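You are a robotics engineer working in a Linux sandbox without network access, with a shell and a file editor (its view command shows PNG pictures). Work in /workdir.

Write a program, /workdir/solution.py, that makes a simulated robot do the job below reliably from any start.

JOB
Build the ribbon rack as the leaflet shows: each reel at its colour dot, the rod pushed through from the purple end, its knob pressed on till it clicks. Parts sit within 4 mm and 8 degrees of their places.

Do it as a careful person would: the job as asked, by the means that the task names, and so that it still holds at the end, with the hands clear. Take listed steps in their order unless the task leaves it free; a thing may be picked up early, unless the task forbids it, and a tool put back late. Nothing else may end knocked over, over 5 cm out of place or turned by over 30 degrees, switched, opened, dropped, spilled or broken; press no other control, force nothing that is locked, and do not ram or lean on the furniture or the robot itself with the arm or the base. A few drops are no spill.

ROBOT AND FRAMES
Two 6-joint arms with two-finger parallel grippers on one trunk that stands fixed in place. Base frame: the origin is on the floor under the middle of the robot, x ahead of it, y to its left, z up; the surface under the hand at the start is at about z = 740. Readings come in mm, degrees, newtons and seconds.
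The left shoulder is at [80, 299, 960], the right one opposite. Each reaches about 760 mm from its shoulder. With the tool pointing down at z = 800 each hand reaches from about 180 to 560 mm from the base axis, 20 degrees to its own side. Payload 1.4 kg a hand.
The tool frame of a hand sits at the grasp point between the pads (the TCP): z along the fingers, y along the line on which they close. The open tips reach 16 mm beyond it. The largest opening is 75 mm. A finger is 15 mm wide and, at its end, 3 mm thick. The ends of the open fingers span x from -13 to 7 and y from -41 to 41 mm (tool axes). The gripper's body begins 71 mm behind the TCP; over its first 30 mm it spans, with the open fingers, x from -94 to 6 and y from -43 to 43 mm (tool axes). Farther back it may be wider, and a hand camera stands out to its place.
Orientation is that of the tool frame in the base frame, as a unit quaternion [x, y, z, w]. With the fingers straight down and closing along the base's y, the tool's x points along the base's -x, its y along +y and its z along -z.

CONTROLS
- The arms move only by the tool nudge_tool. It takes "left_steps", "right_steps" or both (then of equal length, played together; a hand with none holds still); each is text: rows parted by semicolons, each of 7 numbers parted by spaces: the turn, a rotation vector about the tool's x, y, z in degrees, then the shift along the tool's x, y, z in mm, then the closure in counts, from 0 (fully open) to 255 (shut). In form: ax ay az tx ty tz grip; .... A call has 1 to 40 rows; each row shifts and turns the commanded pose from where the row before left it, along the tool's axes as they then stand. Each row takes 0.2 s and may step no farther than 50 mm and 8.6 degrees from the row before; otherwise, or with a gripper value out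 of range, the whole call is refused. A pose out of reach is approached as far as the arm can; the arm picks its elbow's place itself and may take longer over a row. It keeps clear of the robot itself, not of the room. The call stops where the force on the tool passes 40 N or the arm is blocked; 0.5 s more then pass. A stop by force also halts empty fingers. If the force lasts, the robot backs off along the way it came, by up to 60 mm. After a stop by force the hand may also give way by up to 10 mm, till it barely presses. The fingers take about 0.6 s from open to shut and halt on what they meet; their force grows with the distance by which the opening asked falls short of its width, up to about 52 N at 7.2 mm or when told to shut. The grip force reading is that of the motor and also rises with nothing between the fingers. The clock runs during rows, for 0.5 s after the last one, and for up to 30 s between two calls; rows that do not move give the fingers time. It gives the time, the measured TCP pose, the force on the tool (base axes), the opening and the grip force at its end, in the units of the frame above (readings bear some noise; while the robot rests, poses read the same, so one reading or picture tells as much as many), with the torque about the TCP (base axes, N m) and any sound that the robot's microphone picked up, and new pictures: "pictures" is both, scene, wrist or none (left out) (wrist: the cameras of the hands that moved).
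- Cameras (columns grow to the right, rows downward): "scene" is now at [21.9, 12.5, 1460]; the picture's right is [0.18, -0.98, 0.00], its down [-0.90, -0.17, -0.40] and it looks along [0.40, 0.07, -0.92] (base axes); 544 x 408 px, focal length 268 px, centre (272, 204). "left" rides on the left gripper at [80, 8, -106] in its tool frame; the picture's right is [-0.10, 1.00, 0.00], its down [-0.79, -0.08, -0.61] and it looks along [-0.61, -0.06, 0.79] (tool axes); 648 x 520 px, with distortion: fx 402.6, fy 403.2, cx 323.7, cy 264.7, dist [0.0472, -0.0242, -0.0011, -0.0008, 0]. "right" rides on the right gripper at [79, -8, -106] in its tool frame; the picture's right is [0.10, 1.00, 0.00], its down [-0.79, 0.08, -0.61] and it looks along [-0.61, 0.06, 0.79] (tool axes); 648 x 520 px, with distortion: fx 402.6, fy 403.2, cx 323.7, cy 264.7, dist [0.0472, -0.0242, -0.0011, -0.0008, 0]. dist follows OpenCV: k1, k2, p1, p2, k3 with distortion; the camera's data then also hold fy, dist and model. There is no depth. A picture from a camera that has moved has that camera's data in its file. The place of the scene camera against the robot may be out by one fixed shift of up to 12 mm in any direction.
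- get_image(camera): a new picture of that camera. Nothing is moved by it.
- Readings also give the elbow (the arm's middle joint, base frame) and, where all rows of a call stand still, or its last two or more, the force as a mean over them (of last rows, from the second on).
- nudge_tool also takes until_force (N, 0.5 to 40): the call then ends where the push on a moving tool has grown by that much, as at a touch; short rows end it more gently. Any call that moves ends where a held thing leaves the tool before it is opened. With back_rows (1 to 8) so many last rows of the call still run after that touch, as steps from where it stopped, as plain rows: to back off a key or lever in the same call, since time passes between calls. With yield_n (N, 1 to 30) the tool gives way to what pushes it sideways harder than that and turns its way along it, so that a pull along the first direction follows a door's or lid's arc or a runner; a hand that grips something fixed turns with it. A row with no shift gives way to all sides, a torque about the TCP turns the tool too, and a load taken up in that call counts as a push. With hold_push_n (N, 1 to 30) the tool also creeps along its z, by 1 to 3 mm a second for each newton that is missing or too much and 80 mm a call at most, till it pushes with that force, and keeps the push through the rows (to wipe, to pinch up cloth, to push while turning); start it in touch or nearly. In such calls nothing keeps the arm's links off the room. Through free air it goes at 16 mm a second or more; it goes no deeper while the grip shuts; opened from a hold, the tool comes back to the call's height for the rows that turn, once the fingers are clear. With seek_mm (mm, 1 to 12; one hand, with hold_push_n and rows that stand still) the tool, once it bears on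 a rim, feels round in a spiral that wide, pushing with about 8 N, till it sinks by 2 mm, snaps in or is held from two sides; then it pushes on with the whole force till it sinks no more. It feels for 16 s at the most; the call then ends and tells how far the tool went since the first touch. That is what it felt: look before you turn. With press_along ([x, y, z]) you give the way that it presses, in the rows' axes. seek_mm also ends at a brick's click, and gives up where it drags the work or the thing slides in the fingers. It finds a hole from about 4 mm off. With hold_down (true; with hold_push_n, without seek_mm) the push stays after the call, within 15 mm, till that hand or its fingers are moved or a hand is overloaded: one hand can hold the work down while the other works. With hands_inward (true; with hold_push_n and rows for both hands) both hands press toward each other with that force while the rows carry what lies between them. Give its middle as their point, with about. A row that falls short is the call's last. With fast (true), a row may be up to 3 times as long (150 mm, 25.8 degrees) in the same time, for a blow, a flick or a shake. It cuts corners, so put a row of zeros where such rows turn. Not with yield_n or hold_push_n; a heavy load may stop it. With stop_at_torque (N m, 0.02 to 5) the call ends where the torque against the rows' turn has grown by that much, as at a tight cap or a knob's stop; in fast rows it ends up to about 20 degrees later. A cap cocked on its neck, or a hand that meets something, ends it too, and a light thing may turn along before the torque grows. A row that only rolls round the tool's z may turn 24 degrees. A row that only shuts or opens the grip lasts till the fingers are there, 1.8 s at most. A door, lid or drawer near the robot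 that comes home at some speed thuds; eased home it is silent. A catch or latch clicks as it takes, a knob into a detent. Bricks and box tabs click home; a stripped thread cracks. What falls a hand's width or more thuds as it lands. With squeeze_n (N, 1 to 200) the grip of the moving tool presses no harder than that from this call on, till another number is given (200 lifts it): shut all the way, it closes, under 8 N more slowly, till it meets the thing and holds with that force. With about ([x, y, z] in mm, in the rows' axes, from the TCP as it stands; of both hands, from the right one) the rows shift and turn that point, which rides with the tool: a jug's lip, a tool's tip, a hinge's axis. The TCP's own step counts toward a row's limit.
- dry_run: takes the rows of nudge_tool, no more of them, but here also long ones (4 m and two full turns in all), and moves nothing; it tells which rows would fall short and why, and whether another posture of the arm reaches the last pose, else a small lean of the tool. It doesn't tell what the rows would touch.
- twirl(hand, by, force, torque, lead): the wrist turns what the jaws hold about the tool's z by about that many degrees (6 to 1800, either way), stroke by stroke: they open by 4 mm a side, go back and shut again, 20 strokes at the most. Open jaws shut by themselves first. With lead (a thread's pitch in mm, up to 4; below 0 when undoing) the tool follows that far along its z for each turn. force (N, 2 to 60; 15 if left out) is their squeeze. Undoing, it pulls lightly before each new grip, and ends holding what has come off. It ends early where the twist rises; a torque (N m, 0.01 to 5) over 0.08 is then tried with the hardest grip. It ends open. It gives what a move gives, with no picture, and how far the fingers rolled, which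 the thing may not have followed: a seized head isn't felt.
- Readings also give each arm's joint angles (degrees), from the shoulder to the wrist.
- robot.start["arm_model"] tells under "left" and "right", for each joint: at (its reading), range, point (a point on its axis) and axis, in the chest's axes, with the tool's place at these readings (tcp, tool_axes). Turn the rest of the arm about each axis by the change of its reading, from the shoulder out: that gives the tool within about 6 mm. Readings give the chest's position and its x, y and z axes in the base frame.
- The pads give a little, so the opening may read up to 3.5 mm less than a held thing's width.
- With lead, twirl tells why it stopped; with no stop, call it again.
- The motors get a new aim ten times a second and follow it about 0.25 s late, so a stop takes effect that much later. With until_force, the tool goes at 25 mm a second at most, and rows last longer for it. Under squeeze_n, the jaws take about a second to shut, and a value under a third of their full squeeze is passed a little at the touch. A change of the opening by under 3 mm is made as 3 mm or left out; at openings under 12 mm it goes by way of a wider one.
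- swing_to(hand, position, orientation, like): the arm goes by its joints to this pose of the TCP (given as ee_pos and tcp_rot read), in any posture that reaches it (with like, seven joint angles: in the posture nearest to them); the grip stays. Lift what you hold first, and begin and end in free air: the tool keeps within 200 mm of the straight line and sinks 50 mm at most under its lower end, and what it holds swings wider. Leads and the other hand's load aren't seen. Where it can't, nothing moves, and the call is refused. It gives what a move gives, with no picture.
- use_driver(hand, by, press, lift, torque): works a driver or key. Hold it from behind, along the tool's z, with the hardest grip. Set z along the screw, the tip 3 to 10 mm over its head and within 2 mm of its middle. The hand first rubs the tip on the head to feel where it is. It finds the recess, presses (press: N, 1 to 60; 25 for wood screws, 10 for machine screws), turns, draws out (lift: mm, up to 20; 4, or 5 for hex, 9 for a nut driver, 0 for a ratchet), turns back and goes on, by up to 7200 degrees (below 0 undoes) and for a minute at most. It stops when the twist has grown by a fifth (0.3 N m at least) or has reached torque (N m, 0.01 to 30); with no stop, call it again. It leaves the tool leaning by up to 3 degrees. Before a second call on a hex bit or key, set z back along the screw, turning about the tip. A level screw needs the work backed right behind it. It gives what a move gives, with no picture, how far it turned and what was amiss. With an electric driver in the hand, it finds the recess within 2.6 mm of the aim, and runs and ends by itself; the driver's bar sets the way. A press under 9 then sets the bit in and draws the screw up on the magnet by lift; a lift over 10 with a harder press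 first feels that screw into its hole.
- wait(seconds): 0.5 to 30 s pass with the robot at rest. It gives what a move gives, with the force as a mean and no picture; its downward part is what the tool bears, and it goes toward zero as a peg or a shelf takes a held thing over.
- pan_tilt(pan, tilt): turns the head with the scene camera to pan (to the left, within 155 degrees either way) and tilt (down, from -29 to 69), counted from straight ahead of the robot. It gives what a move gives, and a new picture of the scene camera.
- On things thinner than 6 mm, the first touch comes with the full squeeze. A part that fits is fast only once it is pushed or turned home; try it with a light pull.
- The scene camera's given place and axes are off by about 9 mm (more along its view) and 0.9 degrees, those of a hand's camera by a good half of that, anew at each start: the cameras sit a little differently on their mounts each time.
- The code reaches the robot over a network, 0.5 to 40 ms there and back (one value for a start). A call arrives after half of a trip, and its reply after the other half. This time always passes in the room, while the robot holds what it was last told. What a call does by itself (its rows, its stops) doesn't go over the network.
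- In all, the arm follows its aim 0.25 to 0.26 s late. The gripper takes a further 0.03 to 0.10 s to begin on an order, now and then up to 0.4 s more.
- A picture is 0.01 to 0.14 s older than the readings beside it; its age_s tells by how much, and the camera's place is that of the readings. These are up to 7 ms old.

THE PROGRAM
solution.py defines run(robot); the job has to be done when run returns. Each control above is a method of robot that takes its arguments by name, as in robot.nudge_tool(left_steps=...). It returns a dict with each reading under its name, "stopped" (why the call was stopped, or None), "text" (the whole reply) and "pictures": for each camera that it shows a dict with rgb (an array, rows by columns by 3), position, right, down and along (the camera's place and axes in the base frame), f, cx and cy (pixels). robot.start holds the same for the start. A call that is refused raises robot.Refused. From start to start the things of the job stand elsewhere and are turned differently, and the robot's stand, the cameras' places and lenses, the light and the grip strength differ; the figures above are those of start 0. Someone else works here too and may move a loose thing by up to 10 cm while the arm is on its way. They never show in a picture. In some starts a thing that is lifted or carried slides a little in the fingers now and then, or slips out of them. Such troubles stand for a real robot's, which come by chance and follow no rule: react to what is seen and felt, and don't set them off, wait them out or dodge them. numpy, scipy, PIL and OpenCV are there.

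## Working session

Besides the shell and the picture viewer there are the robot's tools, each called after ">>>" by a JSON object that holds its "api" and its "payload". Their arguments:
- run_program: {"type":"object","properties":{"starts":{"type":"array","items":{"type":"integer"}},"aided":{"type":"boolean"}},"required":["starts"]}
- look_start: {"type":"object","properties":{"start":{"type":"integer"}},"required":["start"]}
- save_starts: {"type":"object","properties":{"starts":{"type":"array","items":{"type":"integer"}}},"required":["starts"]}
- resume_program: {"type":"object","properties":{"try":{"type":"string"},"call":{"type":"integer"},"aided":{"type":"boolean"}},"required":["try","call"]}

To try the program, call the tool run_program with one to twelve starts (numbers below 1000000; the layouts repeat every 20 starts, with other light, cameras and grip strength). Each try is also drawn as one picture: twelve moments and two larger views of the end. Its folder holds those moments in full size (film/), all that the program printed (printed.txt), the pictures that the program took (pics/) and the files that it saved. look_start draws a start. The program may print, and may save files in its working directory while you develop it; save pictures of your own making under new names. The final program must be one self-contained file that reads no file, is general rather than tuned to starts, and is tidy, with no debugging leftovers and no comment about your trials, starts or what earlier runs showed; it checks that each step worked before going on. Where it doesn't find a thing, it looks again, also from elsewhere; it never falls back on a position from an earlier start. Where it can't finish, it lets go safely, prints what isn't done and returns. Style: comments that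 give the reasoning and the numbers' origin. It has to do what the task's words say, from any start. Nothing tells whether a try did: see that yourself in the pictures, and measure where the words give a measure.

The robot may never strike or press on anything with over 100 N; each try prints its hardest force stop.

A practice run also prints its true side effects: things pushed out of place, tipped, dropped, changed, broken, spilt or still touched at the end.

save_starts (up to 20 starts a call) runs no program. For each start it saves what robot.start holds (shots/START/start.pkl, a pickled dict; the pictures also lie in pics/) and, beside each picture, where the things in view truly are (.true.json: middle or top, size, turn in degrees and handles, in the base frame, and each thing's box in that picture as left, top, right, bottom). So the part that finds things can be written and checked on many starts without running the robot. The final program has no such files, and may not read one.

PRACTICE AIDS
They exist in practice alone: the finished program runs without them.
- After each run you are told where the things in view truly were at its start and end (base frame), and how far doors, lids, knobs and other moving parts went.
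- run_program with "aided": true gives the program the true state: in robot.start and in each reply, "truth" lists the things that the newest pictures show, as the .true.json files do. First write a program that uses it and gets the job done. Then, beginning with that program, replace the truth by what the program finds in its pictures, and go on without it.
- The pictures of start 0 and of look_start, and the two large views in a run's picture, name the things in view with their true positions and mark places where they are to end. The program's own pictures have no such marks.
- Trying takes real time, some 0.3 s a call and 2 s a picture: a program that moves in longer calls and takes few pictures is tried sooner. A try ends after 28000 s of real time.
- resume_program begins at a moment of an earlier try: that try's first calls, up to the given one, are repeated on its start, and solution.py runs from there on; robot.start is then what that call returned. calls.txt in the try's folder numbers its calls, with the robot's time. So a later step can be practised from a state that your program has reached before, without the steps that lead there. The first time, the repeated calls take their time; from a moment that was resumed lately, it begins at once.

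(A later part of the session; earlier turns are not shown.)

```bash
cd /workdir; ls; wc -l dev/src/*.py; cat dev/mk.sh; cat dev/wrap.py; cat dev/src/1_geo.py dev/src/2_vision.py
```

```text
__pycache__
dev
pics
runs
shots
solution.py
start0
   78 dev/src/1_geo.py
  210 dev/src/2_vision.py
  214 dev/src/3_shapes.py
  297 dev/src/4_arm.py
  128 dev/src/5_find.py
  260 dev/src/6_cell.py
  559 dev/src/7_job.py
 1746 total
#!/bin/bash
# mk.sh [extra files]: dev build -> solution.py ; dev/lib.py is the bare build
cd /workdir; cat dev/src/*.py > dev/lib.py; cat dev/lib.py "$@" dev/wrap.py > solution.py; python -m py_compile solution.py

# ======================================================== dev logging (not part of the program)
import pickle as _pk, time as _tm, traceback as _tb
np.set_printoptions(suppress=True, linewidth=220, precision=2)
_LOG = open('log.txt', 'w'); _VIEWS = []; _N = [0]
def log(*a): print(f'[{_N[0]}]', *a, file=_LOG, flush=True)
class _Robot:
    def __init__(s, r): s._r = r; s.start = r.start; s.Refused = r.Refused; s.truth = r.start.get('truth')
    def __getattr__(s, k):
        f = getattr(s._r, k)
        def g(**kw):
            _snap(); _N[0] += 1
            r = f(**kw)
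            if r.get('truth') and k == 'get_image': s.truth = r['truth']; _watch(s.truth)
            extra = [l for l in r.get('text', '').split('\n') if l and not l.startswith(('time', 'left_', 'right_', 'chest', 'head pan', 'left joints allow', 'right joints allow', 'taken', 'stops so far'))]
            if k != 'get_image' and (extra or r.get('stopped')): log('  >>', k, r.get('stopped'), '|'.join(extra)[:400])
            return r
        return g
def _pack(keep=0):
    for i, v in enumerate(_VIEWS[:len(_VIEWS) - keep]):
        if not isinstance(v, dict): _VIEWS[i] = dict(n=v.n, pic=v.pic, rgb=cv2.imencode('.png', v.rgb.astype(np.uint8))[1], pose=v.pose, free=cv2.imencode('.png', v.free)[1], marks=v.marks)
_V0 = View.__init__
def _vinit(s, pic):
    _V0(s, pic); s.n = _N[0]; s.pic = {k: v for k, v in pic.items() if k != 'rgb'}; s.marks = []; _VIEWS.append(s); _pack(3)
View.__init__ = _vinit
_F0 = Fit.__init__
def _finit(s, sights, T, *a, **k):
    _F0(s, sights, T, *a, **k)
    for v, shape in sights:
        P, e, n, w = find_edges(v, s.pose, shape, 2)
        if len(P):
            uv = v.project(s.pose, P); v.marks.append((uv.astype(np.float32), (abs(np.sum((uv - e) * n, 1)) < 1) & (w > .15), s.pose, v.pose.copy()))
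Fit.__init__ = _finit
_JL = []
_P0 = Cell.play
def _play(s, aims, pressing=False, **o):
    pre = {a: (a.motors(), a.aim.copy()) for a in aims}; r = False
    try: _P0(s, aims, pressing, **o); r = True
    finally:
      for a in aims: _JL.append(dict(n=_N[0], side=a.side, q0=pre[a][0], a0=pre[a][1], aims=np.array(aims[a]), q=a.motors(), ok=r, o=o, pressing=pressing, W=np.r_[a.read('wrist_force'), a.read('ft_torque')], J=a.chain(a.q())[1], T=a.pose(), t=s.reading['time']))
Cell.play = _play
_run = run
def run(robot):
    try: _run(_Robot(robot))
    except Exception: log(_tb.format_exc()); print(_tb.format_exc()[-600:])
    finally:
        _pack(); _pk.dump(_VIEWS, open('views.pkl', 'wb'))
        _pk.dump(_JL, open('joints.pkl', 'wb')); _snap(); _pk.dump(_STATES, open('states.pkl', 'wb'))
# ---- checkpoints: the job's state as it stands after each call (taken just before the next one)
import io as _io, base64 as _b64
_KINDS = {k.name: k for k in [END_PLATE, DIVIDER, ROD, KNOB, *REELS.values()]}
_STATES = {}; _JOB = []
_C0 = Cell.__init__
def _cinit(s, robot): _C0(s, robot); _JOB[:] = [s]
Cell.__init__ = _cinit
def _snap():
    if not _JOB: return
    j = _JOB[0]
    def part(p): return None if p is None else (p.kind.name, {k: v for k, v in p.__dict__.items() if k != 'kind'})
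    arms = [dict({k: v for k, v in a.__dict__.items() if k not in ('cell', 'robot', 'part')}, part=part(a.part)) for a in j.arms]
    rest = {k: v for k, v in j.__dict__.items() if k not in ('robot', 'reading', 'arms', 'left', 'right', 'built', 'loose') and not callable(v)}
    try: _STATES[_N[0]] = _pk.dumps(dict(arms=arms, rest=rest, built=[part(p) for p in j.built], loose=[part(p) for p in j.loose], reading={k: v for k, v in j.reading.items() if k not in ('pictures', 'truth')}))
    except Exception as e: pass
def restore(robot, blob, n):
    st = _pk.loads(_b64.b64decode(blob)); _N[0] = n
    def part(p):
        if p is None: return None
        q = Part.__new__(Part); q.__dict__.update(p[1]); q.kind = _KINDS[p[0]]; return q
    robot.start = dict(st['reading'], **{k: v for k, v in robot.start.items() if k not in ('arm_model',)})
    j = Job(robot); j.__dict__.update(st['rest']); j.built = [part(p) for p in st['built']]; j.loose = [part(p) for p in st['loose']]
    for a, d in zip(j.arms, st['arms']): a.__dict__.update(d); a.part = part(d['part'])
    return j
# ---- truth watcher (aided runs)
_G0 = Cell.get_ready
def _ready(s):
    _watch(s.robot.start.get('truth', [])); _G0(s); log('ready', six(s.base))
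    if 'rack base' in _SEEN: tb = _SEEN['rack base'][0]; _W[:] = [shift(tb[0], tb[1], 765.5) @ inv(s.base)]; log('true base', tb)
Cell.get_ready = _ready
_SEEN = {}; _W = [np.eye(4)]
def _watch(truth):
    j = _JOB[0] if _JOB else None
    for t in truth:
        if 'centre' not in t: continue
        c = np.array(t['centre'], float); old = _SEEN.setdefault(t['name'], [])
        held = None
        if j is not None:
            for a in j.arms:
                if a.part is not None:
                    mid = apply(_W[0] @ a.pose() @ a.grip, [0, 0, 0 if a.part.kind.round else 13])
                    if a.part.kind.name.split()[-1] in t['name'] and norm(mid - c) < 25: held = mid
        if held is not None: log('    T held', t['name'], c - held, t.get('yaw'), t.get('tilt')); continue
        if not any(norm(c - o) < 2.5 for o in old):
            if _N[0] > 45: log('    T new', t['name'], c, t.get('yaw'), t.get('tilt'))
            old.append(c)
import copy
import re

import cv2
import numpy as np
from scipy.optimize import least_squares
from scipy.spatial.transform import Rotation

X, Y, Z = np.eye(3)


# ---------------------------------------------------------------- geometry
# Poses are 4 x 4 matrices; lengths are in mm and angles in degrees.

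def frame(R=None, p=(0, 0, 0)):
    T = np.eye(4)
    if R is not None:
        T[:3, :3] = R
    T[:3, 3] = p
    return T


def shift(*p):
    return frame(None, np.ravel(p))


def turn(v):
    return frame(Rotation.from_rotvec(np.radians(v)).as_matrix())


def twist(x):
    return shift(x[:3]) @ turn(x[3:])


def inv(T):
    return frame(T[:3, :3].T, -T[:3, :3].T @ T[:3, 3])


def apply(T, P):
    return np.asarray(P, float) @ T[:3, :3].T + T[:3, 3]


def angles(T):
    return np.degrees(Rotation.from_matrix(T[:3, :3]).as_rotvec())


def six(T):
    return np.r_[T[:3, 3], angles(T)]


def gap(A, B):
    """Shift and turn, in the outer frame's axes, that take pose B to pose A."""
    return np.r_[A[:3, 3] - B[:3, 3], angles(A @ inv(B))]


def norm(v):
    return np.linalg.norm(v, axis=-1)


def unit(v):
    v = np.asarray(v, float)
    return v / np.maximum(norm(v), 1e-9)[..., None]


def ramp(x, zero, one):
    return np.clip((x - zero) / (one - zero), 0, 1)


def between(A, B, s):
    return frame((A @ turn(s * angles(inv(A) @ B)))[:3, :3], (1 - s) * A[:3, 3] + s * B[:3, 3])


def hand_down(yaw=0., lean=0., pitch=0.):
    """Fingers down with the camera towards the robot; then leant away from the camera,
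    turned about the vertical, and pitched so that the fingers point forward."""
    return turn(-pitch * Y) @ turn(yaw * Z) @ turn(-lean * Y) @ turn(180 * Y)


# ---------------------------------------------------------------- pictures

class View:
    """One picture, its lens and the camera's pose."""

    def __init__(self, picture):
        self.rgb = np.asarray(picture['rgb'], np.float32)
        self.f = np.array([picture['f'], picture.get('fy', picture['f'])], float)
        self.c = np.array([picture['cx'], picture['cy']], float)
        self.dist = np.array(picture.get('dist', np.zeros(5)), float)
        axes = np.array([picture['right'], picture['down'], picture['along']], float).T
        self.pose = frame(Rotation.from_matrix(axes).as_matrix(), picture['position'])
        self.free = np.ones(self.rgb.shape[:2], np.uint8)   # 0 where the hand hides the view

    def project(self, T, P):
        """Pixels of the points P of a thing that has the pose T."""
        P = apply(inv(self.pose) @ T, P)
        xy = np.clip(P[..., :2] / np.maximum(P[..., 2:], 1), -1.6, 1.6)
        x, y = xy[..., 0], xy[..., 1]
        k1, k2, p1, p2, k3 = self.dist
        r = x * x + y * y
        g = 1 + r * (k1 + r * (k2 + r * k3))
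        return self.c + self.f * np.stack([x * g + 2 * p1 * x * y + p2 * (r + 2 * x * x),
                                           y * g + 2 * p2 * x * y + p1 * (r + 2 * y * y)], -1)

    def rays(self, uv):
        lens = np.array([[self.f[0], 0, self.c[0]], [0, self.f[1], self.c[1]], [0, 0, 1]])
        xy = cv2.undistortPoints(np.asarray(uv, float).reshape(-1, 1, 2), lens, self.dist)[:, 0]
        return unit(np.c_[xy, np.ones(len(xy))]) @ self.pose[:3, :3].T

    def at_height(self, uv, z):
        d = self.rays(uv)
        return self.pose[:3, 3] + d * (z - self.pose[2, 3]) / np.minimum(d[:, 2:], -.02)

    def eye(self, T):
        return apply(inv(T), self.pose[:3, 3])

    def sample(self, uv):
        uv = np.asarray(uv, np.float32)
        return cv2.remap(self.rgb, uv[..., 0], uv[..., 1], cv2.INTER_LINEAR,
                         borderMode=cv2.BORDER_REPLICATE)

    def paint(self, hulls, T=np.eye(4)):
        """The pixels that convex bodies, given by their corners, cover."""
        mask = np.zeros_like(self.free)
        for hull in hulls:
            if apply(inv(self.pose) @ T, hull)[:, 2].min() > 1:
                corners = np.round(16 * self.project(T, hull)).astype(np.int32)
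                cv2.fillConvexPoly(mask, cv2.convexHull(corners), 1, cv2.LINE_8, 4)
        return mask

    def without(self, hulls, T=np.eye(4)):
        """This view less what these bodies hide."""
        view = copy.copy(self)
        view.free = self.free & ~cv2.dilate(self.paint(hulls, T), np.ones((5, 5), np.uint8))
        return view

    def shows(self, uv):
        h, w = self.free.shape
        u, v = np.round(uv[..., 0]).astype(int), np.round(uv[..., 1]).astype(int)
        inside = (u > 3) & (u < w - 4) & (v > 3) & (v < h - 4)
        return inside & (self.free[v.clip(0, h - 1), u.clip(0, w - 1)] > 0)


# Ratios of the colour channels hardly change with shade; the 8 keeps dark noise down.

def redness(c):
    return np.log((c[..., 0] + 8) / (c[..., 1] + 8))


def yellowness(c):
    return np.log((c[..., 1] + 8) / (c[..., 2] + 8))


def light(c):
    return np.log(c.mean(-1) + 8)


def warmth(c):
    return redness(c) + .5 * yellowness(c)


def chroma(c):
    return np.hypot(redness(c), yellowness(c))


def woodiness(c):
    r, y = redness(c), yellowness(c)
    glare = ramp(c[..., 0], 235, 248)     # in bright light pale wood clips to yellow or white
    return np.maximum(ramp(r, .03, .12) * ramp(r, .9, .75) * ramp(y, .05, .15), glare) * ramp(y, .95, .8)


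def hue_step(a, b):
    return np.hypot(redness(a) - redness(b), yellowness(a) - yellowness(b))


# How well the colours inside (i) and outside (o) suit an edge of each kind, from 0 to 1.
WOOD, PALE, DARK, SLOT, DOT, REEL, FINGER, HOLE = range(8)
SUITS = {
    WOOD: lambda i, o: np.maximum(ramp(warmth(i) - warmth(o), .04, .2),
                                  ramp(hue_step(i, o), .4, .6) * woodiness(i)),
    PALE: lambda i, o: np.maximum(SUITS[WOOD](i, o), ramp(light(i) - light(o), .05, .25)
                                  * woodiness(i) * (1 - .5 * woodiness(o))),
    DARK: lambda i, o: np.maximum(SUITS[WOOD](i, o), ramp(light(o) - light(i), .2, .5) * woodiness(i)),
    SLOT: lambda i, o: ramp(light(o) - light(i), .03, .25) * ramp(warmth(i), .2, .35),
    DOT: lambda i, o: ramp(hue_step(i, o), .1, .25) * ramp(light(i) - light(o), -1.2, -.9),
    REEL: lambda i, o: np.maximum(ramp(chroma(i), .25, .45) * ramp(hue_step(i, o), .15, .35),
                                  ramp(chroma(i), .08, .2) * ramp(light(o) - light(i), .3, .7) * .6),
    FINGER: lambda i, o: (ramp(chroma(i), .35, .2) * ramp(light(i), 5.1, 4.8)
                          * ramp(abs(light(o) - light(i)) + 2 * hue_step(i, o), .05, .4)),
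    HOLE: lambda i, o: ramp(abs(light(o) - light(i)) + hue_step(i, o), .03, .2),
}


def suits(kind, inner, outer):
    out = np.zeros(inner.shape[:-1])
    for k in np.unique(kind):
        out[kind == k] = SUITS[k](inner[kind == k], outer[kind == k])
    return out


def outline_in(view, T, shape):
    """The shape's edge points, their pixels, their outward normals there, and their kinds."""
    P, along, outward, kind = shape(view.eye(T))
    uv = view.project(T, P)
    n = unit((view.project(T, P + .2 * along) - uv)[:, ::-1] * [1, -1])
    n *= np.where(np.sum(n * (view.project(T, P + .2 * outward) - uv), 1) < 0, -1, 1)[:, None]
    return P, uv, n, kind


def find_edges(view, T, shape, reach):
    """Looks across the expected outline, reach pixels either way, for the best edge."""
    P, uv, n, kind = outline_in(view, T, shape)
    s = np.arange(-reach - 3, reach + 3.01, .5)
    across = uv[:, None] + s[:, None] * n[:, None]
    along = (n[:, ::-1] * [1, -1])[:, None]
    strip = np.mean([view.sample(across + k * along) for k in range(-2, 3)], 0)
    slope = norm(strip[:, 2:] - strip[:, :-2])[:, 4:-4]
    before, here, after = slope[:, :-2], slope[:, 1:-1], slope[:, 2:]
    m, s = here.shape[1], s[6:-6]
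    inner = (strip[:, :m] + strip[:, 2:m + 2]) / 2
    outer = (strip[:, 10:m + 10] + strip[:, 12:m + 12]) / 2
    score = ((here >= before) & (here > after)) * suits(kind, inner, outer)
    score *= np.sqrt(ramp(here / (inner + outer + 1).mean(-1), .015, .15))
    score *= 1 - .5 * (s / reach) ** 2
    best = np.arange(len(uv)), score.argmax(1)
    a, b, c = before[best], here[best], after[best]
    offset = s[best[1]] + np.clip(.25 * (a - c) / np.minimum(a - 2 * b + c, -1e-6), -.5, .5)
    seen = view.shows(uv)
    return P[seen], (uv + offset[:, None] * n)[seen], n[seen], score[best][seen]


class Fit:
    """Fits a thing's pose to its edges; sights are pairs of a view and a shape.

    spread is how far the pose may lie from prior (3 x mm, 3 x degrees, in the thing's axes);
    it settles what the views leave open. Afterwards count is the number of outline points that
    lie on an edge, and share their part of all those that are shown."""

    def __init__(self, sights, T, spread, reaches=(8, 5, 3, 2), prior=None):
        prior, spread = T if prior is None else prior, np.array(spread, float)
        for reach in reaches:
            edges = [find_edges(view, T, shape, reach) for view, shape in sights]
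            score = np.concatenate([e[3] for e in edges])

            def misses(T):
                return np.concatenate([np.sum((view.project(T, P) - uv) * n, 1)
                                       for (view, _), (P, uv, n, _) in zip(sights, edges)])

            for i in range(3):
                miss = misses(T)
                J = np.array([misses(T @ step) - miss for step in SMALL_STEPS]).T / .01
                w = score / (1 + (miss / max(.6, reach / (1.5 + i))) ** 2) ** 2 / (1 + reach / 4) ** 2
                H = J.T @ (J * w[:, None]) + np.diag(spread ** -2)
                pull = J.T @ (w * miss) + six(inv(prior) @ T) / spread ** 2
                T = T @ twist(-np.linalg.solve(H, pull))
        self.pose = T
        self.count = int(np.sum((abs(misses(T)) < 1) & (score > .15)))
        self.shown = len(score)
        self.share = self.count / max(1, self.shown)


SMALL_STEPS = [twist(x) for x in .01 * np.eye(6)]


def grid(*spans):
    """All combinations of values from -a to a in steps of b, for each (a, b)."""
    axes = [np.arange(-a, a + .01, b) for a, b in spans]
    return np.stack(np.meshgrid(*axes), -1).reshape(-1, len(spans))


def best_of(sights, T, poses):
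    """Of poses near T, the one whose outline suits the pictures best."""
    total = 0
    for view, shape in sights:
        P, _, n, kind = outline_in(view, T, shape)
        uv = view.project(np.eye(4), np.einsum('kij,pj->pki', poses[:, :3, :3], P) + poses[:, :3, 3])
        score = suits(kind, view.sample(uv - 2.5 * n[:, None]), view.sample(uv + 2.5 * n[:, None]))
        total = total + (score * view.shows(uv)).sum(0)
    return poses[np.argmax(total)]


def best_shift(sights, T, *spans):
    """The best pose on a grid of shifts along the first camera's axes."""
    steps = grid(*spans) @ sights[0][0].pose[:3, :3].T
    poses = np.tile(T, (len(steps), 1, 1))
    poses[:, :3, 3] += steps
    return best_of(sights, T, poses)
```

```bash
cd /workdir; cat dev/src/3_shapes.py dev/src/4_arm.py
```

```text
# ---------------------------------------------------------------- shapes
# A shape maps the eye's place to outline points, their directions, outward sides and kinds.

def line(a, b, outward, kind, step=2.5, trim=1.):
    a, b = np.array(a, float), np.array(b, float)
    length = norm(b - a) - 2 * trim
    n = max(1, round(length / step))
    P = a + np.outer(trim + (np.arange(n) + .5) * length / n, unit(b - a))
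    return P, np.tile(unit(b - a), (n, 1)), np.tile(outward, (n, 1)), np.full(n, kind)


def arc(centre, r, kind, n=16, start=0., end=2 * np.pi, up=Z):
    a = start + (np.arange(n) + .5) * (end - start) / n
    outward = np.outer(np.cos(a), X) + np.outer(np.sin(a), up)
    along = np.outer(-np.sin(a), X) + np.outer(np.cos(a), up)
    return centre + r * outward, along, outward, np.full(n, kind)


def join(pieces):
    return tuple(np.concatenate(column) for column in zip(*pieces))


BASE_HEIGHT = 17.5
BOARD_Z = 748.
PITCH = 31.05
AXIS_X, AXIS_Z = 4.1, 28.
SLOT_Y = (80.63, 46.57, 15.52, -15.52, -46.57, -80.63)
SLOT_WIDTH = (12.8, 6.8, 6.8, 6.8, 6.8, 12.8)
DOT_X = -33.36
DOT_Y = {'red': 2 * PITCH, 'yellow': PITCH, 'green': 0., 'blue': -PITCH, 'purple': -2 * PITCH}


def base_shape(eye):
    corners = np.array([[1, 1, 0], [1, -1, 0], [-1, -1, 0], [-1, 1, 0]]) * [43.77, 100, 0]
    pieces = []
    for a, b in zip(corners, np.roll(corners, -1, 0)):
        outward = unit(a + b)
        down = Z * ((eye - a) @ outward > 0)   # a side that shows ends at its lower edge
        pieces.append(line(a - BASE_HEIGHT * down, b - BASE_HEIGHT * down, outward - down, WOOD, 5))
    for y, width in zip(SLOT_Y, SLOT_WIDTH):
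        for s in (1, -1):
            side, end = y + s * width / 2, AXIS_X + s * 15.5
            pieces.append(line([AXIS_X - 15.5, side, -.14], [AXIS_X + 15.5, side, -.14], s * Y, SLOT, 3))
            pieces.append(line([end, y - width / 2, -.14], [end, y + width / 2, -.14], s * X, SLOT, 2))
    return join(pieces + [arc(np.array([DOT_X, y, .26]), 6.84, DOT, up=Y) for y in DOT_Y.values()])


def finger_shape(opening):
    pieces = []
    for s in (1, -1):
        def at(x, y, z):
            return x, s * (opening / 2 + y), z
        pieces += [line(at(6.5, 2.73, 13.95), at(6.5, 7.32, -12.1), s * Y, FINGER, 2),
                   line(at(6.5, 7.32, -12.1), at(6.5, 21.03, -45), s * Y, FINGER, 2),
                   line(at(-6.49, 0, 13.26), at(-17.21, 0, 1.44), -s * Y, FINGER, 2),
                   line(at(-17.21, 0, 1.44), at(-45.45, 1.88, -30), -s * Y, FINGER, 3),
                   line(at(6.5, .7, 14.71), at(6.5, 2.3, 14.71), Z, FINGER, .4, 0)]
    return lambda eye: join(pieces)


def hand_hulls(opening):
    """Convex pieces of the gripper in the tool frame."""
    finger = np.array([[7, 0, 16], [7, 2.7, 16], [-6.5, 0, 14], [-17.2, 0, 1.4],
                       [6.5, 7.3, -12.1], [6.5, 0, -12.1], [-29, .8, -12.1], [-29, 7.3, -12.1]])
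    root = np.array([[6.5, 26, -56], [6.5, 26, -72], [6.5, 1.9, -72], [-80, 3, -72], [-45.4, 1.9, -30]])
    hulls = [(h + [0, opening / 2, 0]) * [1, s, 1]
             for s in (1, -1) for h in (finger, np.r_[finger[4:], root])]
    return hulls + [np.array([[x, y, z] for x in (6.5, -94) for y in (-60, 60) for z in (-66, -101)])]


def silhouette(edges, inside, eye):
    """The edge points that have the thing on one side of their line of sight and air on the other."""
    P, along, _, kinds = edges
    ray = unit(P - eye)
    n = unit(np.cross(ray, along))

    def hits(aside):
        return inside((P + aside * n)[:, None] + np.arange(-60, 60, .6)[:, None] * ray[:, None]).any(1)

    plus, minus = hits(-.4) & ~hits(.12), hits(.4) & ~hits(-.12)
    on = plus | minus
    return P[on], along[on], np.where(plus[:, None], n, -n)[on], kinds[on]


def plate_shape(thickness, hole, kind, tab):
    top = [(12.5 * np.cos(a), 27.5 + 12.5 * np.sin(a)) for a in np.radians(np.linspace(20, 90, 8))]
    profile = [(15, -tab), (15, 0)] * (tab > 0) + [(23, 0)] + top
    widths, heights = np.array(profile).T
    pieces = []
    for s in (1, -1):
        for y in -thickness / 2, thickness / 2:
            for (x0, z0), (x1, z1) in zip([(0, -tab)] + profile, profile):
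                pieces.append(line([s * x0, y, z0], [s * x1, y, z1], Z, kind, 2, .5))
        for x, z in [(15, -tab)] * (tab > 0) + [(23, 0)]:
            pieces.append(line([s * x, -thickness / 2, z], [s * x, thickness / 2, z], Z, kind, 1.3))
    edges = join(pieces)

    def inside(Q):
        return (abs(Q[..., 1]) < thickness / 2) & (abs(Q[..., 0]) < np.interp(Q[..., 2], heights, widths, 0, 0))

    def shape(eye):
        out = [silhouette(edges, inside, eye)]
        if not tab:     # where the sight grazes the rounded top; in the fingers that lies in the dark
            to_eye = eye[[0, 2]] - [0, 27.5]
            a = np.arctan2(*to_eye[::-1]) + np.sign(eye[0]) * np.arccos(12.5 / max(13, norm(to_eye)))
            crest = np.array([12.5 * np.cos(a), 0, 27.5 + 12.5 * np.sin(a)])
            out.append(silhouette(line(crest - thickness / 2 * Y, crest + thickness / 2 * Y, Z, kind, 1), inside, eye))
        if abs(eye[1]) > .5 * norm(eye):
            out.append(arc(AXIS_Z * Z + np.sign(eye[1]) * thickness / 2 * Y, hole, HOLE))
        return join(out)
    return shape


def lathe_shape(profile, kind, holes=()):
    """A thing turned about its y axis; profile lists (y, radius)."""
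    ys, radii = np.array(profile, float).T

    def inside(Q):
        return np.hypot(Q[..., 0], Q[..., 2]) < np.interp(Q[..., 1], ys, radii, 0, 0)

    def shape(eye):
        away, azimuth = np.hypot(eye[0], eye[2]), np.arctan2(eye[2], eye[0])
        pieces = [arc(y * Y, r, kind, int(12 + 1.5 * r), azimuth, azimuth + 2 * np.pi)
                  for y, r in profile]
        for (y0, r0), (y1, r1) in zip(profile, profile[1:]):
            if y1 - y0 > 2:
                half = np.arccos(np.clip((r0 + (r1 - r0) / (y1 - y0) * (eye[1] - y0)) / away, -1, 1))
                for a in (azimuth + half, azimuth - half):
                    o = np.array([np.cos(a), 0, np.sin(a)])
                    pieces.append(line(r0 * o + y0 * Y, r1 * o + y1 * Y, o, kind, 2 + (y1 - y0) / 80, .5))
        P, *_, kinds = edges = silhouette(join(pieces), inside, eye)
        kinds[np.hypot(P[:, 0], P[:, 2]) < 4.1] = PALE      # only the rod's shaft is so thin
        return join([edges] + [arc(y * Y, r, HOLE) for y, r in holes
                               if (eye[1] - y) * np.sign(y) > .35 * norm(eye)])
    return shape


REEL_PROFILE = [(-11, 27), (-9.7, 27), (-9.69, 25.5), (9.69, 25.5), (9.7, 27), (11, 27)]
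# The knob's glossy rim takes on the colour behind it, so it looks 0.4 mm smaller than it is.
KNOB_PROFILE = [(-10.8, 10), (-10.2, 10.6), (7, 10.6), (10.8, 5.1)]
ROD_PROFILE = [(-104, 4.5), (-100.4, 10.8), (-86, 10.8), (-82.5, 7.8), (-82.49, 4), (92, 4),
               (92.8, 3), (102.6, 3), (104, 1.9)]


def rim(radius, y, z=0., n=20):
    a = 2 * np.pi * np.arange(n) / n
    return np.c_[radius * np.cos(a), np.full(n, y), z + radius * np.sin(a)]


def placed(shape, T):
    """The shape, set at T."""
    def moved(eye):
        P, along, outward, kind = shape(apply(inv(T), eye))
        return apply(T, P), along @ T[:3, :3].T, outward @ T[:3, :3].T, kind
    return moved


class Kind:
    """A kind of part. In its own frame y is the rod's direction and z is up. width is what the
    fingers span, hulls are its convex pieces and rests the ways in which it may lie on the board."""

    def __init__(self, name, colour, width, shape, hulls, rests, in_slot=None):
        self.name, self.colour, self.width, self.shape, self.hulls = name, colour, width, shape, hulls
        self.rests = [shift(0, 0, BOARD_Z + height) @ turn(tilt) for height, tilt in rests]
        self.round, self.in_slot = in_slot is None, in_slot

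    def stands(self, T):
        return not self.round and T[2, 2] > .8

    def seen(self, T):
        """The shape and the hulls that show at T: a plate that stands has its tab in a slot."""
        return (self.in_slot, self.hulls[:1]) if self.stands(T) else (self.shape, self.hulls)


TAB = 14.


def plate_kind(name, colour, thickness, hole, wood):
    faces = -thickness / 2, thickness / 2
    body = np.vstack([np.r_[rim(12.5, y, 27.5), [[23, y, 0], [-23, y, 0]]] for y in faces])
    tab = np.array([[x, y, z] for x in (-15, 15) for y in faces for z in (0, -TAB)])
    # In its holder, 16 mm high; cocked there after a slip; flat on the board.
    rests = [(16, 0 * X), (20, 15 * Y), (20, -15 * Y), (thickness / 2, 90 * X)]
    return Kind(name, colour, thickness, plate_shape(thickness, hole, wood, TAB - .8), [body, tab], rests,
                plate_shape(thickness, hole, wood, 0))


def lathe_hull(profile):
    return np.vstack([rim(r, y) for y, r in profile])


END_PLATE = plate_kind('end plate', 'dark wood', 12, 4.6, DARK)
DIVIDER = plate_kind('divider', 'pale wood', 6, 5.6, PALE)
REELS = {colour: Kind(f'{colour} reel', colour, 22, lathe_shape(REEL_PROFILE, REEL, [(-11, 8), (11, 8)]),
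                      [lathe_hull(REEL_PROFILE[::5])], [(28, 0 * X), (11, 90 * X)]) for colour in DOT_Y}
ROD = Kind('rod', 'wood', 21.6, lathe_shape(ROD_PROFILE, DARK),
           [lathe_hull(ROD_PROFILE[:4]), lathe_hull(ROD_PROFILE[4:])], [(18, 0 * X), (7, -2.4 * X)])
KNOB = Kind('knob', 'dark wood', 22, lathe_shape(KNOB_PROFILE, DARK, [(-11, 3.9)]),
            [lathe_hull(KNOB_PROFILE)], [(11, 0 * X), (11, 90 * X)])
KINDS = END_PLATE, DIVIDER, *REELS.values(), ROD, KNOB


class Part:
    def __init__(self, kind, pose):
        self.kind, self.pose = kind, pose

    def hulls(self):
        return [apply(self.pose, hull) for hull in self.kind.hulls]

    def middle(self):
        corners = np.vstack(self.hulls())
        return (corners.min(0) + corners.max(0)) / 2


# ---------------------------------------------------------------- arms

class Trouble(Exception):
    """A step could not be done."""


class OutOfReach(Trouble):
    def __init__(self, arm):
        super().__init__(f'the {arm.side} arm does not reach there')


JOINTS = [0, 1, 3, 4, 5, 6]      # the third of the seven readings is no joint
SHOULDER, ELBOW = 1, 2
# Degrees by which a motor trails its aim before it moves: friction against the soft servo.
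LAG = np.array([.28, .95, .5, .4, .45, .42])
# Half the backlash beyond the encoder, in the two joints that no weight holds to one side.
PLAY = np.array([.16, 0, 0, 0, .16, 0])
# A joint that moves at all sticks and slips, and ends about this many degrees off its aim.
SCATTER = np.array([.13, .25, .22, .2, .18, .15])
JOINT_SETS = np.array([[n >> j & 1 for j in range(6)] for n in range(1, 64)], bool)
# Degrees by which a link sags beyond its encoder, per mm that a degree of its joint lowers the tool.
SAG = np.array([0, .17, .13, 0, 0, 0])
# N m per degree between aim and motor, from the force readings in touch.
STIFFNESS = np.array([1.4, 1.4, 1.4, .175, .175, .175])

# Front edge and top of the deck that the arms stand on; a hand's camera has to stay off it.
DECK_X, DECK_Z = 160, 860


class Arm:
    """An arm that is told true poses. Its joint readings are out by fixed offsets and its frame
    by a fixed shift; Cell.calibrate finds both. It is steered in joint space, where friction
    and backlash can be made up for."""

    def __init__(self, cell, side):
        self.cell, self.robot, self.side = cell, cell.robot, side
        self.sign = 1 if side == 'left' else -1
        start = cell.reading
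        model = start['arm_model'][side]
        chest = frame(np.array(start['chest axes'], float).T, start['chest position'])
        self.zero = np.array(model['at'], float)[JOINTS]
        self.limits = np.array(model['range'], float)[JOINTS]
        self.points = apply(chest, np.array(model['point'])[JOINTS])
        self.axes = unit(np.array(model['axis'])[JOINTS] @ chest[:3, :3].T)
        self.tool = chest @ frame(Rotation.from_matrix(np.array(model['tool_axes']).T).as_matrix(),
                                  model['tcp'])
        self.offsets, self.moved = np.zeros(6), np.zeros(3)
        self.mount = np.eye(4)               # the camera in the tool frame
        self.aim = self.motors()             # what the motors were last told
        self.slack = np.zeros(6)             # where the links stand within their backlash
        self.band = np.c_[np.zeros(6), LAG]  # middle and half width of each joint's dead band
        self.doubt = np.array([np.diag([.4, lag / 4]) ** 2 for lag in LAG])
        self.closure = 0
        self.part = self.grip = None         # what the hand holds, and its pose in the tool frame
        self.way_out = None                  # where to back off to, while it can't go straight up

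    def read(self, name):
        return np.array(self.cell.reading[f'{self.side}_{name}'], float)

    def width(self):
        return float(self.read('gripper_width'))

    def chain(self, q):
        """Tool pose and Jacobian (per degree) at the joint angles q."""
        T, axes, points = np.eye(4), np.zeros((6, 3)), np.zeros((6, 3))
        for i in range(6):
            axes[i], points[i] = T[:3, :3] @ self.axes[i], apply(T, self.points[i])
            R = cv2.Rodrigues(self.axes[i] * np.radians(q[i] - self.zero[i]))[0]
            T = T @ frame(R, self.points[i] - R @ self.points[i])
        T = T @ self.tool
        return T, np.vstack([np.radians(np.cross(axes, T[:3, 3] - points)).T, axes.T])

    def unchain(self, T, q):
        """Joint angles near q for a tool pose, and by how much they miss it."""
        for _ in range(30):
            now, J = self.chain(q)
            miss = gap(T, now)
            if norm(miss) < .005:
                break
            step = np.linalg.solve(J.T @ J + 1e-3 * np.eye(6), J.T @ miss)
            q = q + step * min(1, 20 / abs(step).max())
        return q, norm(miss)

    def read_pose(self):
        return frame(Rotation.from_quat(self.read('tcp_rot')).as_matrix(), self.read('ee_pos'))

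    def motors(self):
        """The motors' angles. They are read to 0.1 degrees; the pose reading refines them."""
        q = self.read('joint angles')[JOINTS]
        T, J = self.chain(q)
        A = J / [[.1], [.1], [.1], [.06], [.06], [.06]]
        miss = gap(self.read_pose(), T) / [.1, .1, .1, .06, .06, .06]
        return q + np.linalg.solve(A.T @ A + np.eye(6) / .05 ** 2, A.T @ miss)

    def q(self):
        return self.motors() + self.slack

    def bend(self, q):
        """By how much the links stand off the angles q."""
        return self.offsets - SAG * self.chain(q)[1][2]

    def pose(self, q=None):
        q = self.q() if q is None else q
        return shift(self.moved) @ self.chain(q + self.bend(q))[0]

    def solve(self, T, q):
        for _ in range(2):
            bend = self.bend(q)
            q, miss = self.unchain(shift(-self.moved) @ T, q + bend)
            q = q - bend
        return q, miss

    def learn(self, sights):
        """Sets offsets and shift from pairs of joint angles and true tool poses."""
        def misses(x):
            self.offsets, self.moved = x[:6], x[6:]
            out = [gap(self.pose(q), T) / [.7, .7, .7, .15, .15, .15] for q, T in sights]
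            return np.r_[np.ravel(out), x / [4, 2.5, 2.5, 2.5, 2.5, 2.5, 40, 40, 15]]
        return misses(least_squares(misses, np.r_[self.offsets, self.moved], loss='soft_l1', f_scale=2).x)

    def room(self, T):
        """Degrees left to the nearest joint stop at T; below 0 if T is out of reach.
        A nearly straight elbow counts as a stop, as the arm can't steer there."""
        ahead = T[:3, 3] - self.points[0]
        heading = np.degrees(np.arctan2(ahead[1], ahead[0])) * self.axes[0, 2]
        q, miss = self.solve(T, np.array([heading, 45, 75, 55, 90, 0]))
        q[5] = (q[5] + 180) % 360 - 180
        camera = (self.chain(q)[0] @ self.mount)[:3, 3]
        on_deck = camera[0] < DECK_X + 35 and camera[2] < DECK_Z + 30
        on_shoulder = norm((camera - self.points[0])[:2]) < 95 and 930 < camera[2] < 1040
        if miss > .1 or on_deck or on_shoulder:
            return -90
        return min((q - self.limits[:, 0]).min(), (self.limits[:, 1] - q).min(), q[ELBOW] - 22)

    def rows(self, aims):
        """The rows of nudge_tool that lead through these joint aims."""
        out, last = [], self.chain(self.aim)[0]
        for aim in aims:
            T = self.chain(aim)[0]
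            step = six(inv(last) @ T)
            out.append(' '.join(f'{v:.4f}' for v in (*step[3:], *step[:3])) + f' {self.closure}')
            last = T
        return '; '.join(out)

    def backlash(self):
        """The wrist's play closes when the hand leans aside, as its weight then takes it up."""
        return PLAY * [1, 1, 1, 1, abs(self.read('joint angles')[5] - 90) < 12, 1]

    def played(self, before, aims, whole, pressing):
        """Brings aim, backlash and dead bands up to date after a call; whole tells if all rows ran."""
        now, link, (middle, half) = self.motors(), before + self.slack, self.band.T
        path = [before]
        for aim in aims * whole:
            path.append(np.clip(path[-1], aim - middle - half, aim - middle + half))
        play = self.backlash()
        for motors in path + np.outer(np.linspace(0, 1, len(path) + 1)[1:], now - path[-1]):
            link = np.clip(link, motors - play, motors + play)
        self.slack = link - now
        # Rows are relative, so after a stop it isn't known where the aim has got to.
        self.aim = aims[-1] if whole else now + middle
        self.doubt[:, 0, 0] += (.03 ** 2 + .002 * abs(now - before).max()) if whole else 1
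        if whole and not pressing:
            # A joint that was dragged to the end shows one edge of its band, to about 0.2 degrees.
            for j, trail in enumerate(self.aim - middle - path[-1]):
                seen = self.aim[j] - middle[j] - now[j]
                way = np.sign(trail if abs(trail) > .99 * half[j] else seen * (abs(seen) > 1.5 * half[j]))
                if way:
                    H = np.array([1, way])
                    gain = self.doubt[j] @ H / (H @ self.doubt[j] @ H + .2 ** 2)
                    self.band[j] += gain * (seen - way * half[j])
                    self.doubt[j] -= np.outer(gain, H @ self.doubt[j])

    def in_steps(self, aims):
        """These aims, with more between them where a row would pass its 50 mm or 8.6 degrees."""
        out = []
        for last, aim in zip([self.aim] + aims, aims):
            step = gap(self.chain(aim)[0], self.chain(last)[0])
            n = int(max(norm(step[:3]) / 45, norm(step[3:]) / 8)) + 1
            out += [last + (aim - last) * (i + 1) / n for i in range(n)]
        return out

    def send(self, aims, pressing=False):
        self.cell.play({self: self.in_steps(aims)}, pressing)

    def lead(self, targets):
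        """Aims for the joint angles given. A joint that is to move is aimed ahead by its lag and
        backlash; one that is to stay is aimed at the middle of its band, where friction holds it."""
        (middle, half), link, motors = self.band.T, self.q(), self.motors()
        aim, aims = motors + middle, []
        for target in targets:
            way = np.sign(target - link) * (abs(target - link) > .06)
            aim = np.where(way != 0, target + middle + way * (half + self.backlash()), aim)
            link = np.where(way != 0, target, link)
            aims.append(aim)
        return aims

    def jacobian(self, point):
        T, J = self.chain(self.q() + self.bend(self.q()))
        return np.vstack([J[:3] + np.radians(np.cross(J[3:].T, T[:3, :3] @ point)).T, J[3:]])

    def steer(self, T, point, way, within=(.5, 2., .9), rows=1, pressing=False):
        """One small step of the tool's point towards where T has it, by the set of joints that
        is likely to end nearest. within is what may be left: across way, along it, and in degrees.
        True if the point is there already."""
        across, along, degrees = within
        W = np.diag(1 / np.r_[1, 1, 1, np.ones(3) * degrees])
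        W[:3, :3] = (np.eye(3) - np.outer(way, way)) / across + np.outer(way, way) / along
        A, miss = W @ self.jacobian(point), W @ gap(T @ shift(point), self.pose() @ shift(point))
        if max(norm(miss[:3]), norm(miss[3:])) < 1.2:
            return True
        steps = [np.linalg.solve((A * on).T @ (A * on) + .05 * np.eye(6), (A * on).T @ miss)
                 for on in JOINT_SETS]
        step = min(steps, key=lambda d: norm(A @ d - miss) ** 2 + np.sum((A * SCATTER * (d != 0)) ** 2))
        self.turn_joints(step, max(rows, int(abs(step).max() / 2) + 1), pressing)
        return False

    def turn_joints(self, step, rows, pressing=False):
        q = self.q()
        aims = self.lead([q + step * (i + 1) / rows for i in range(rows)])
        self.send(aims + aims[-1:], pressing)

    def settle(self, T, point=(0, 0, 0), way=Z, within=(.5, 2., .9), tries=5):
        return any(self.steer(T, np.array(point), way, within) for _ in range(tries))

    def relax(self):
        """Stops pressing, without moving."""
        rest = self.lead([self.q()])[0]
        rows = int(abs(rest - self.aim).max() / 1.5) + 1
        self.send([self.aim + (rest - self.aim) * (i + 1) / rows for i in range(rows)], True)

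    def plan(self, poses, step):
        """Joint angles along straight lines through the poses, at most step mm apart."""
        q = self.q()
        last, targets = self.pose(q), []
        for T in poses:
            way = gap(T, last)
            n = int(np.ceil(max(norm(way[:3]) / step, norm(way[3:]) / min(5.5, step / 2), 1)))
            for i in range(n):
                q, miss = self.solve(between(last, T, (i + 1) / n), q)
                if miss > .1 or (q < self.limits[:, 0]).any() or (q > self.limits[:, 1]).any():
                    raise OutOfReach(self)
                targets.append(q)
            last = T
        return targets

    def move(self, *poses, step=30., pressing=False):
        aims = self.lead(self.plan(poses, step))
        self.send(aims + aims[-1:], pressing)

    def set_opening(self, opening):
        self.closure = int(round(255 * (1 - opening / 75)))
        self.send([self.aim] * 2, True)

    def holds(self):
        """The pads give, so the opening reads up to 3.5 mm under the width held."""
        return self.part is not None and self.closure == 255 and -3.6 < self.width() - self.part.kind.width < 2

    def hulls(self):
        return [apply(self.pose(), hull) for hull in hand_hulls(self.width())]

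    def load(self):
        """The hulls of what the hand holds, in the tool frame."""
        return [apply(self.grip, hull) for hull in self.part.kind.hulls] if self.part else []

    def lowest(self, T):
        """The lowest point of fingers, load and camera, whose housing reaches 30 mm from its lens."""
        camera = (T @ self.mount)[2, 3] - 30
        return min(camera, apply(T, np.vstack(hand_hulls(self.width()) + self.load()))[:, 2].min())

    def look(self):
        """A picture of this hand's camera, with its true pose and both hands masked."""
        for _ in range(4):      # a picture is older than its readings, so the arm has to be at rest
            before = self.read_pose()
            view = View(self.cell.note(self.robot.get_image(camera=self.side))['pictures'][self.side])
            if norm(gap(self.read_pose(), before)) < .3:
                break
            log('  moving', gap(self.read_pose(), before))
            self.cell.note(self.robot.wait(seconds=.5))
        view.pose = self.pose() @ self.mount
        view.free = 1 - view.paint(self.hulls())
        return view.without(self.cell.other(self).hulls())

    def find_mount(self, picture):
        """The camera's true place on the hand, from the outline of the open fingers."""
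        view, shape = View(picture), finger_shape(self.width())
        guess = best_shift([(view, shape)], self.read_pose(), (13, .8), (13, .8), (15, 1.5))
        fit = Fit([(view, shape)], guess, (5, 5, 5, .3, .3, .3), (5, 3, 2))
        self.mount = inv(fit.pose) @ view.pose
        return fit.share

    def viewpoint(self, target, aspect, distance, below=23.):
        """The tool pose of the given aspect whose camera has the target at that distance,
        below degrees from the fingers' direction. Under 30 degrees it is clear of the fingers."""
        ray = np.array([-np.sin(np.radians(below)), 0, np.cos(np.radians(below))])
        return shift(target - apply(aspect, self.mount[:3, 3] + distance * ray)) @ aspect
```

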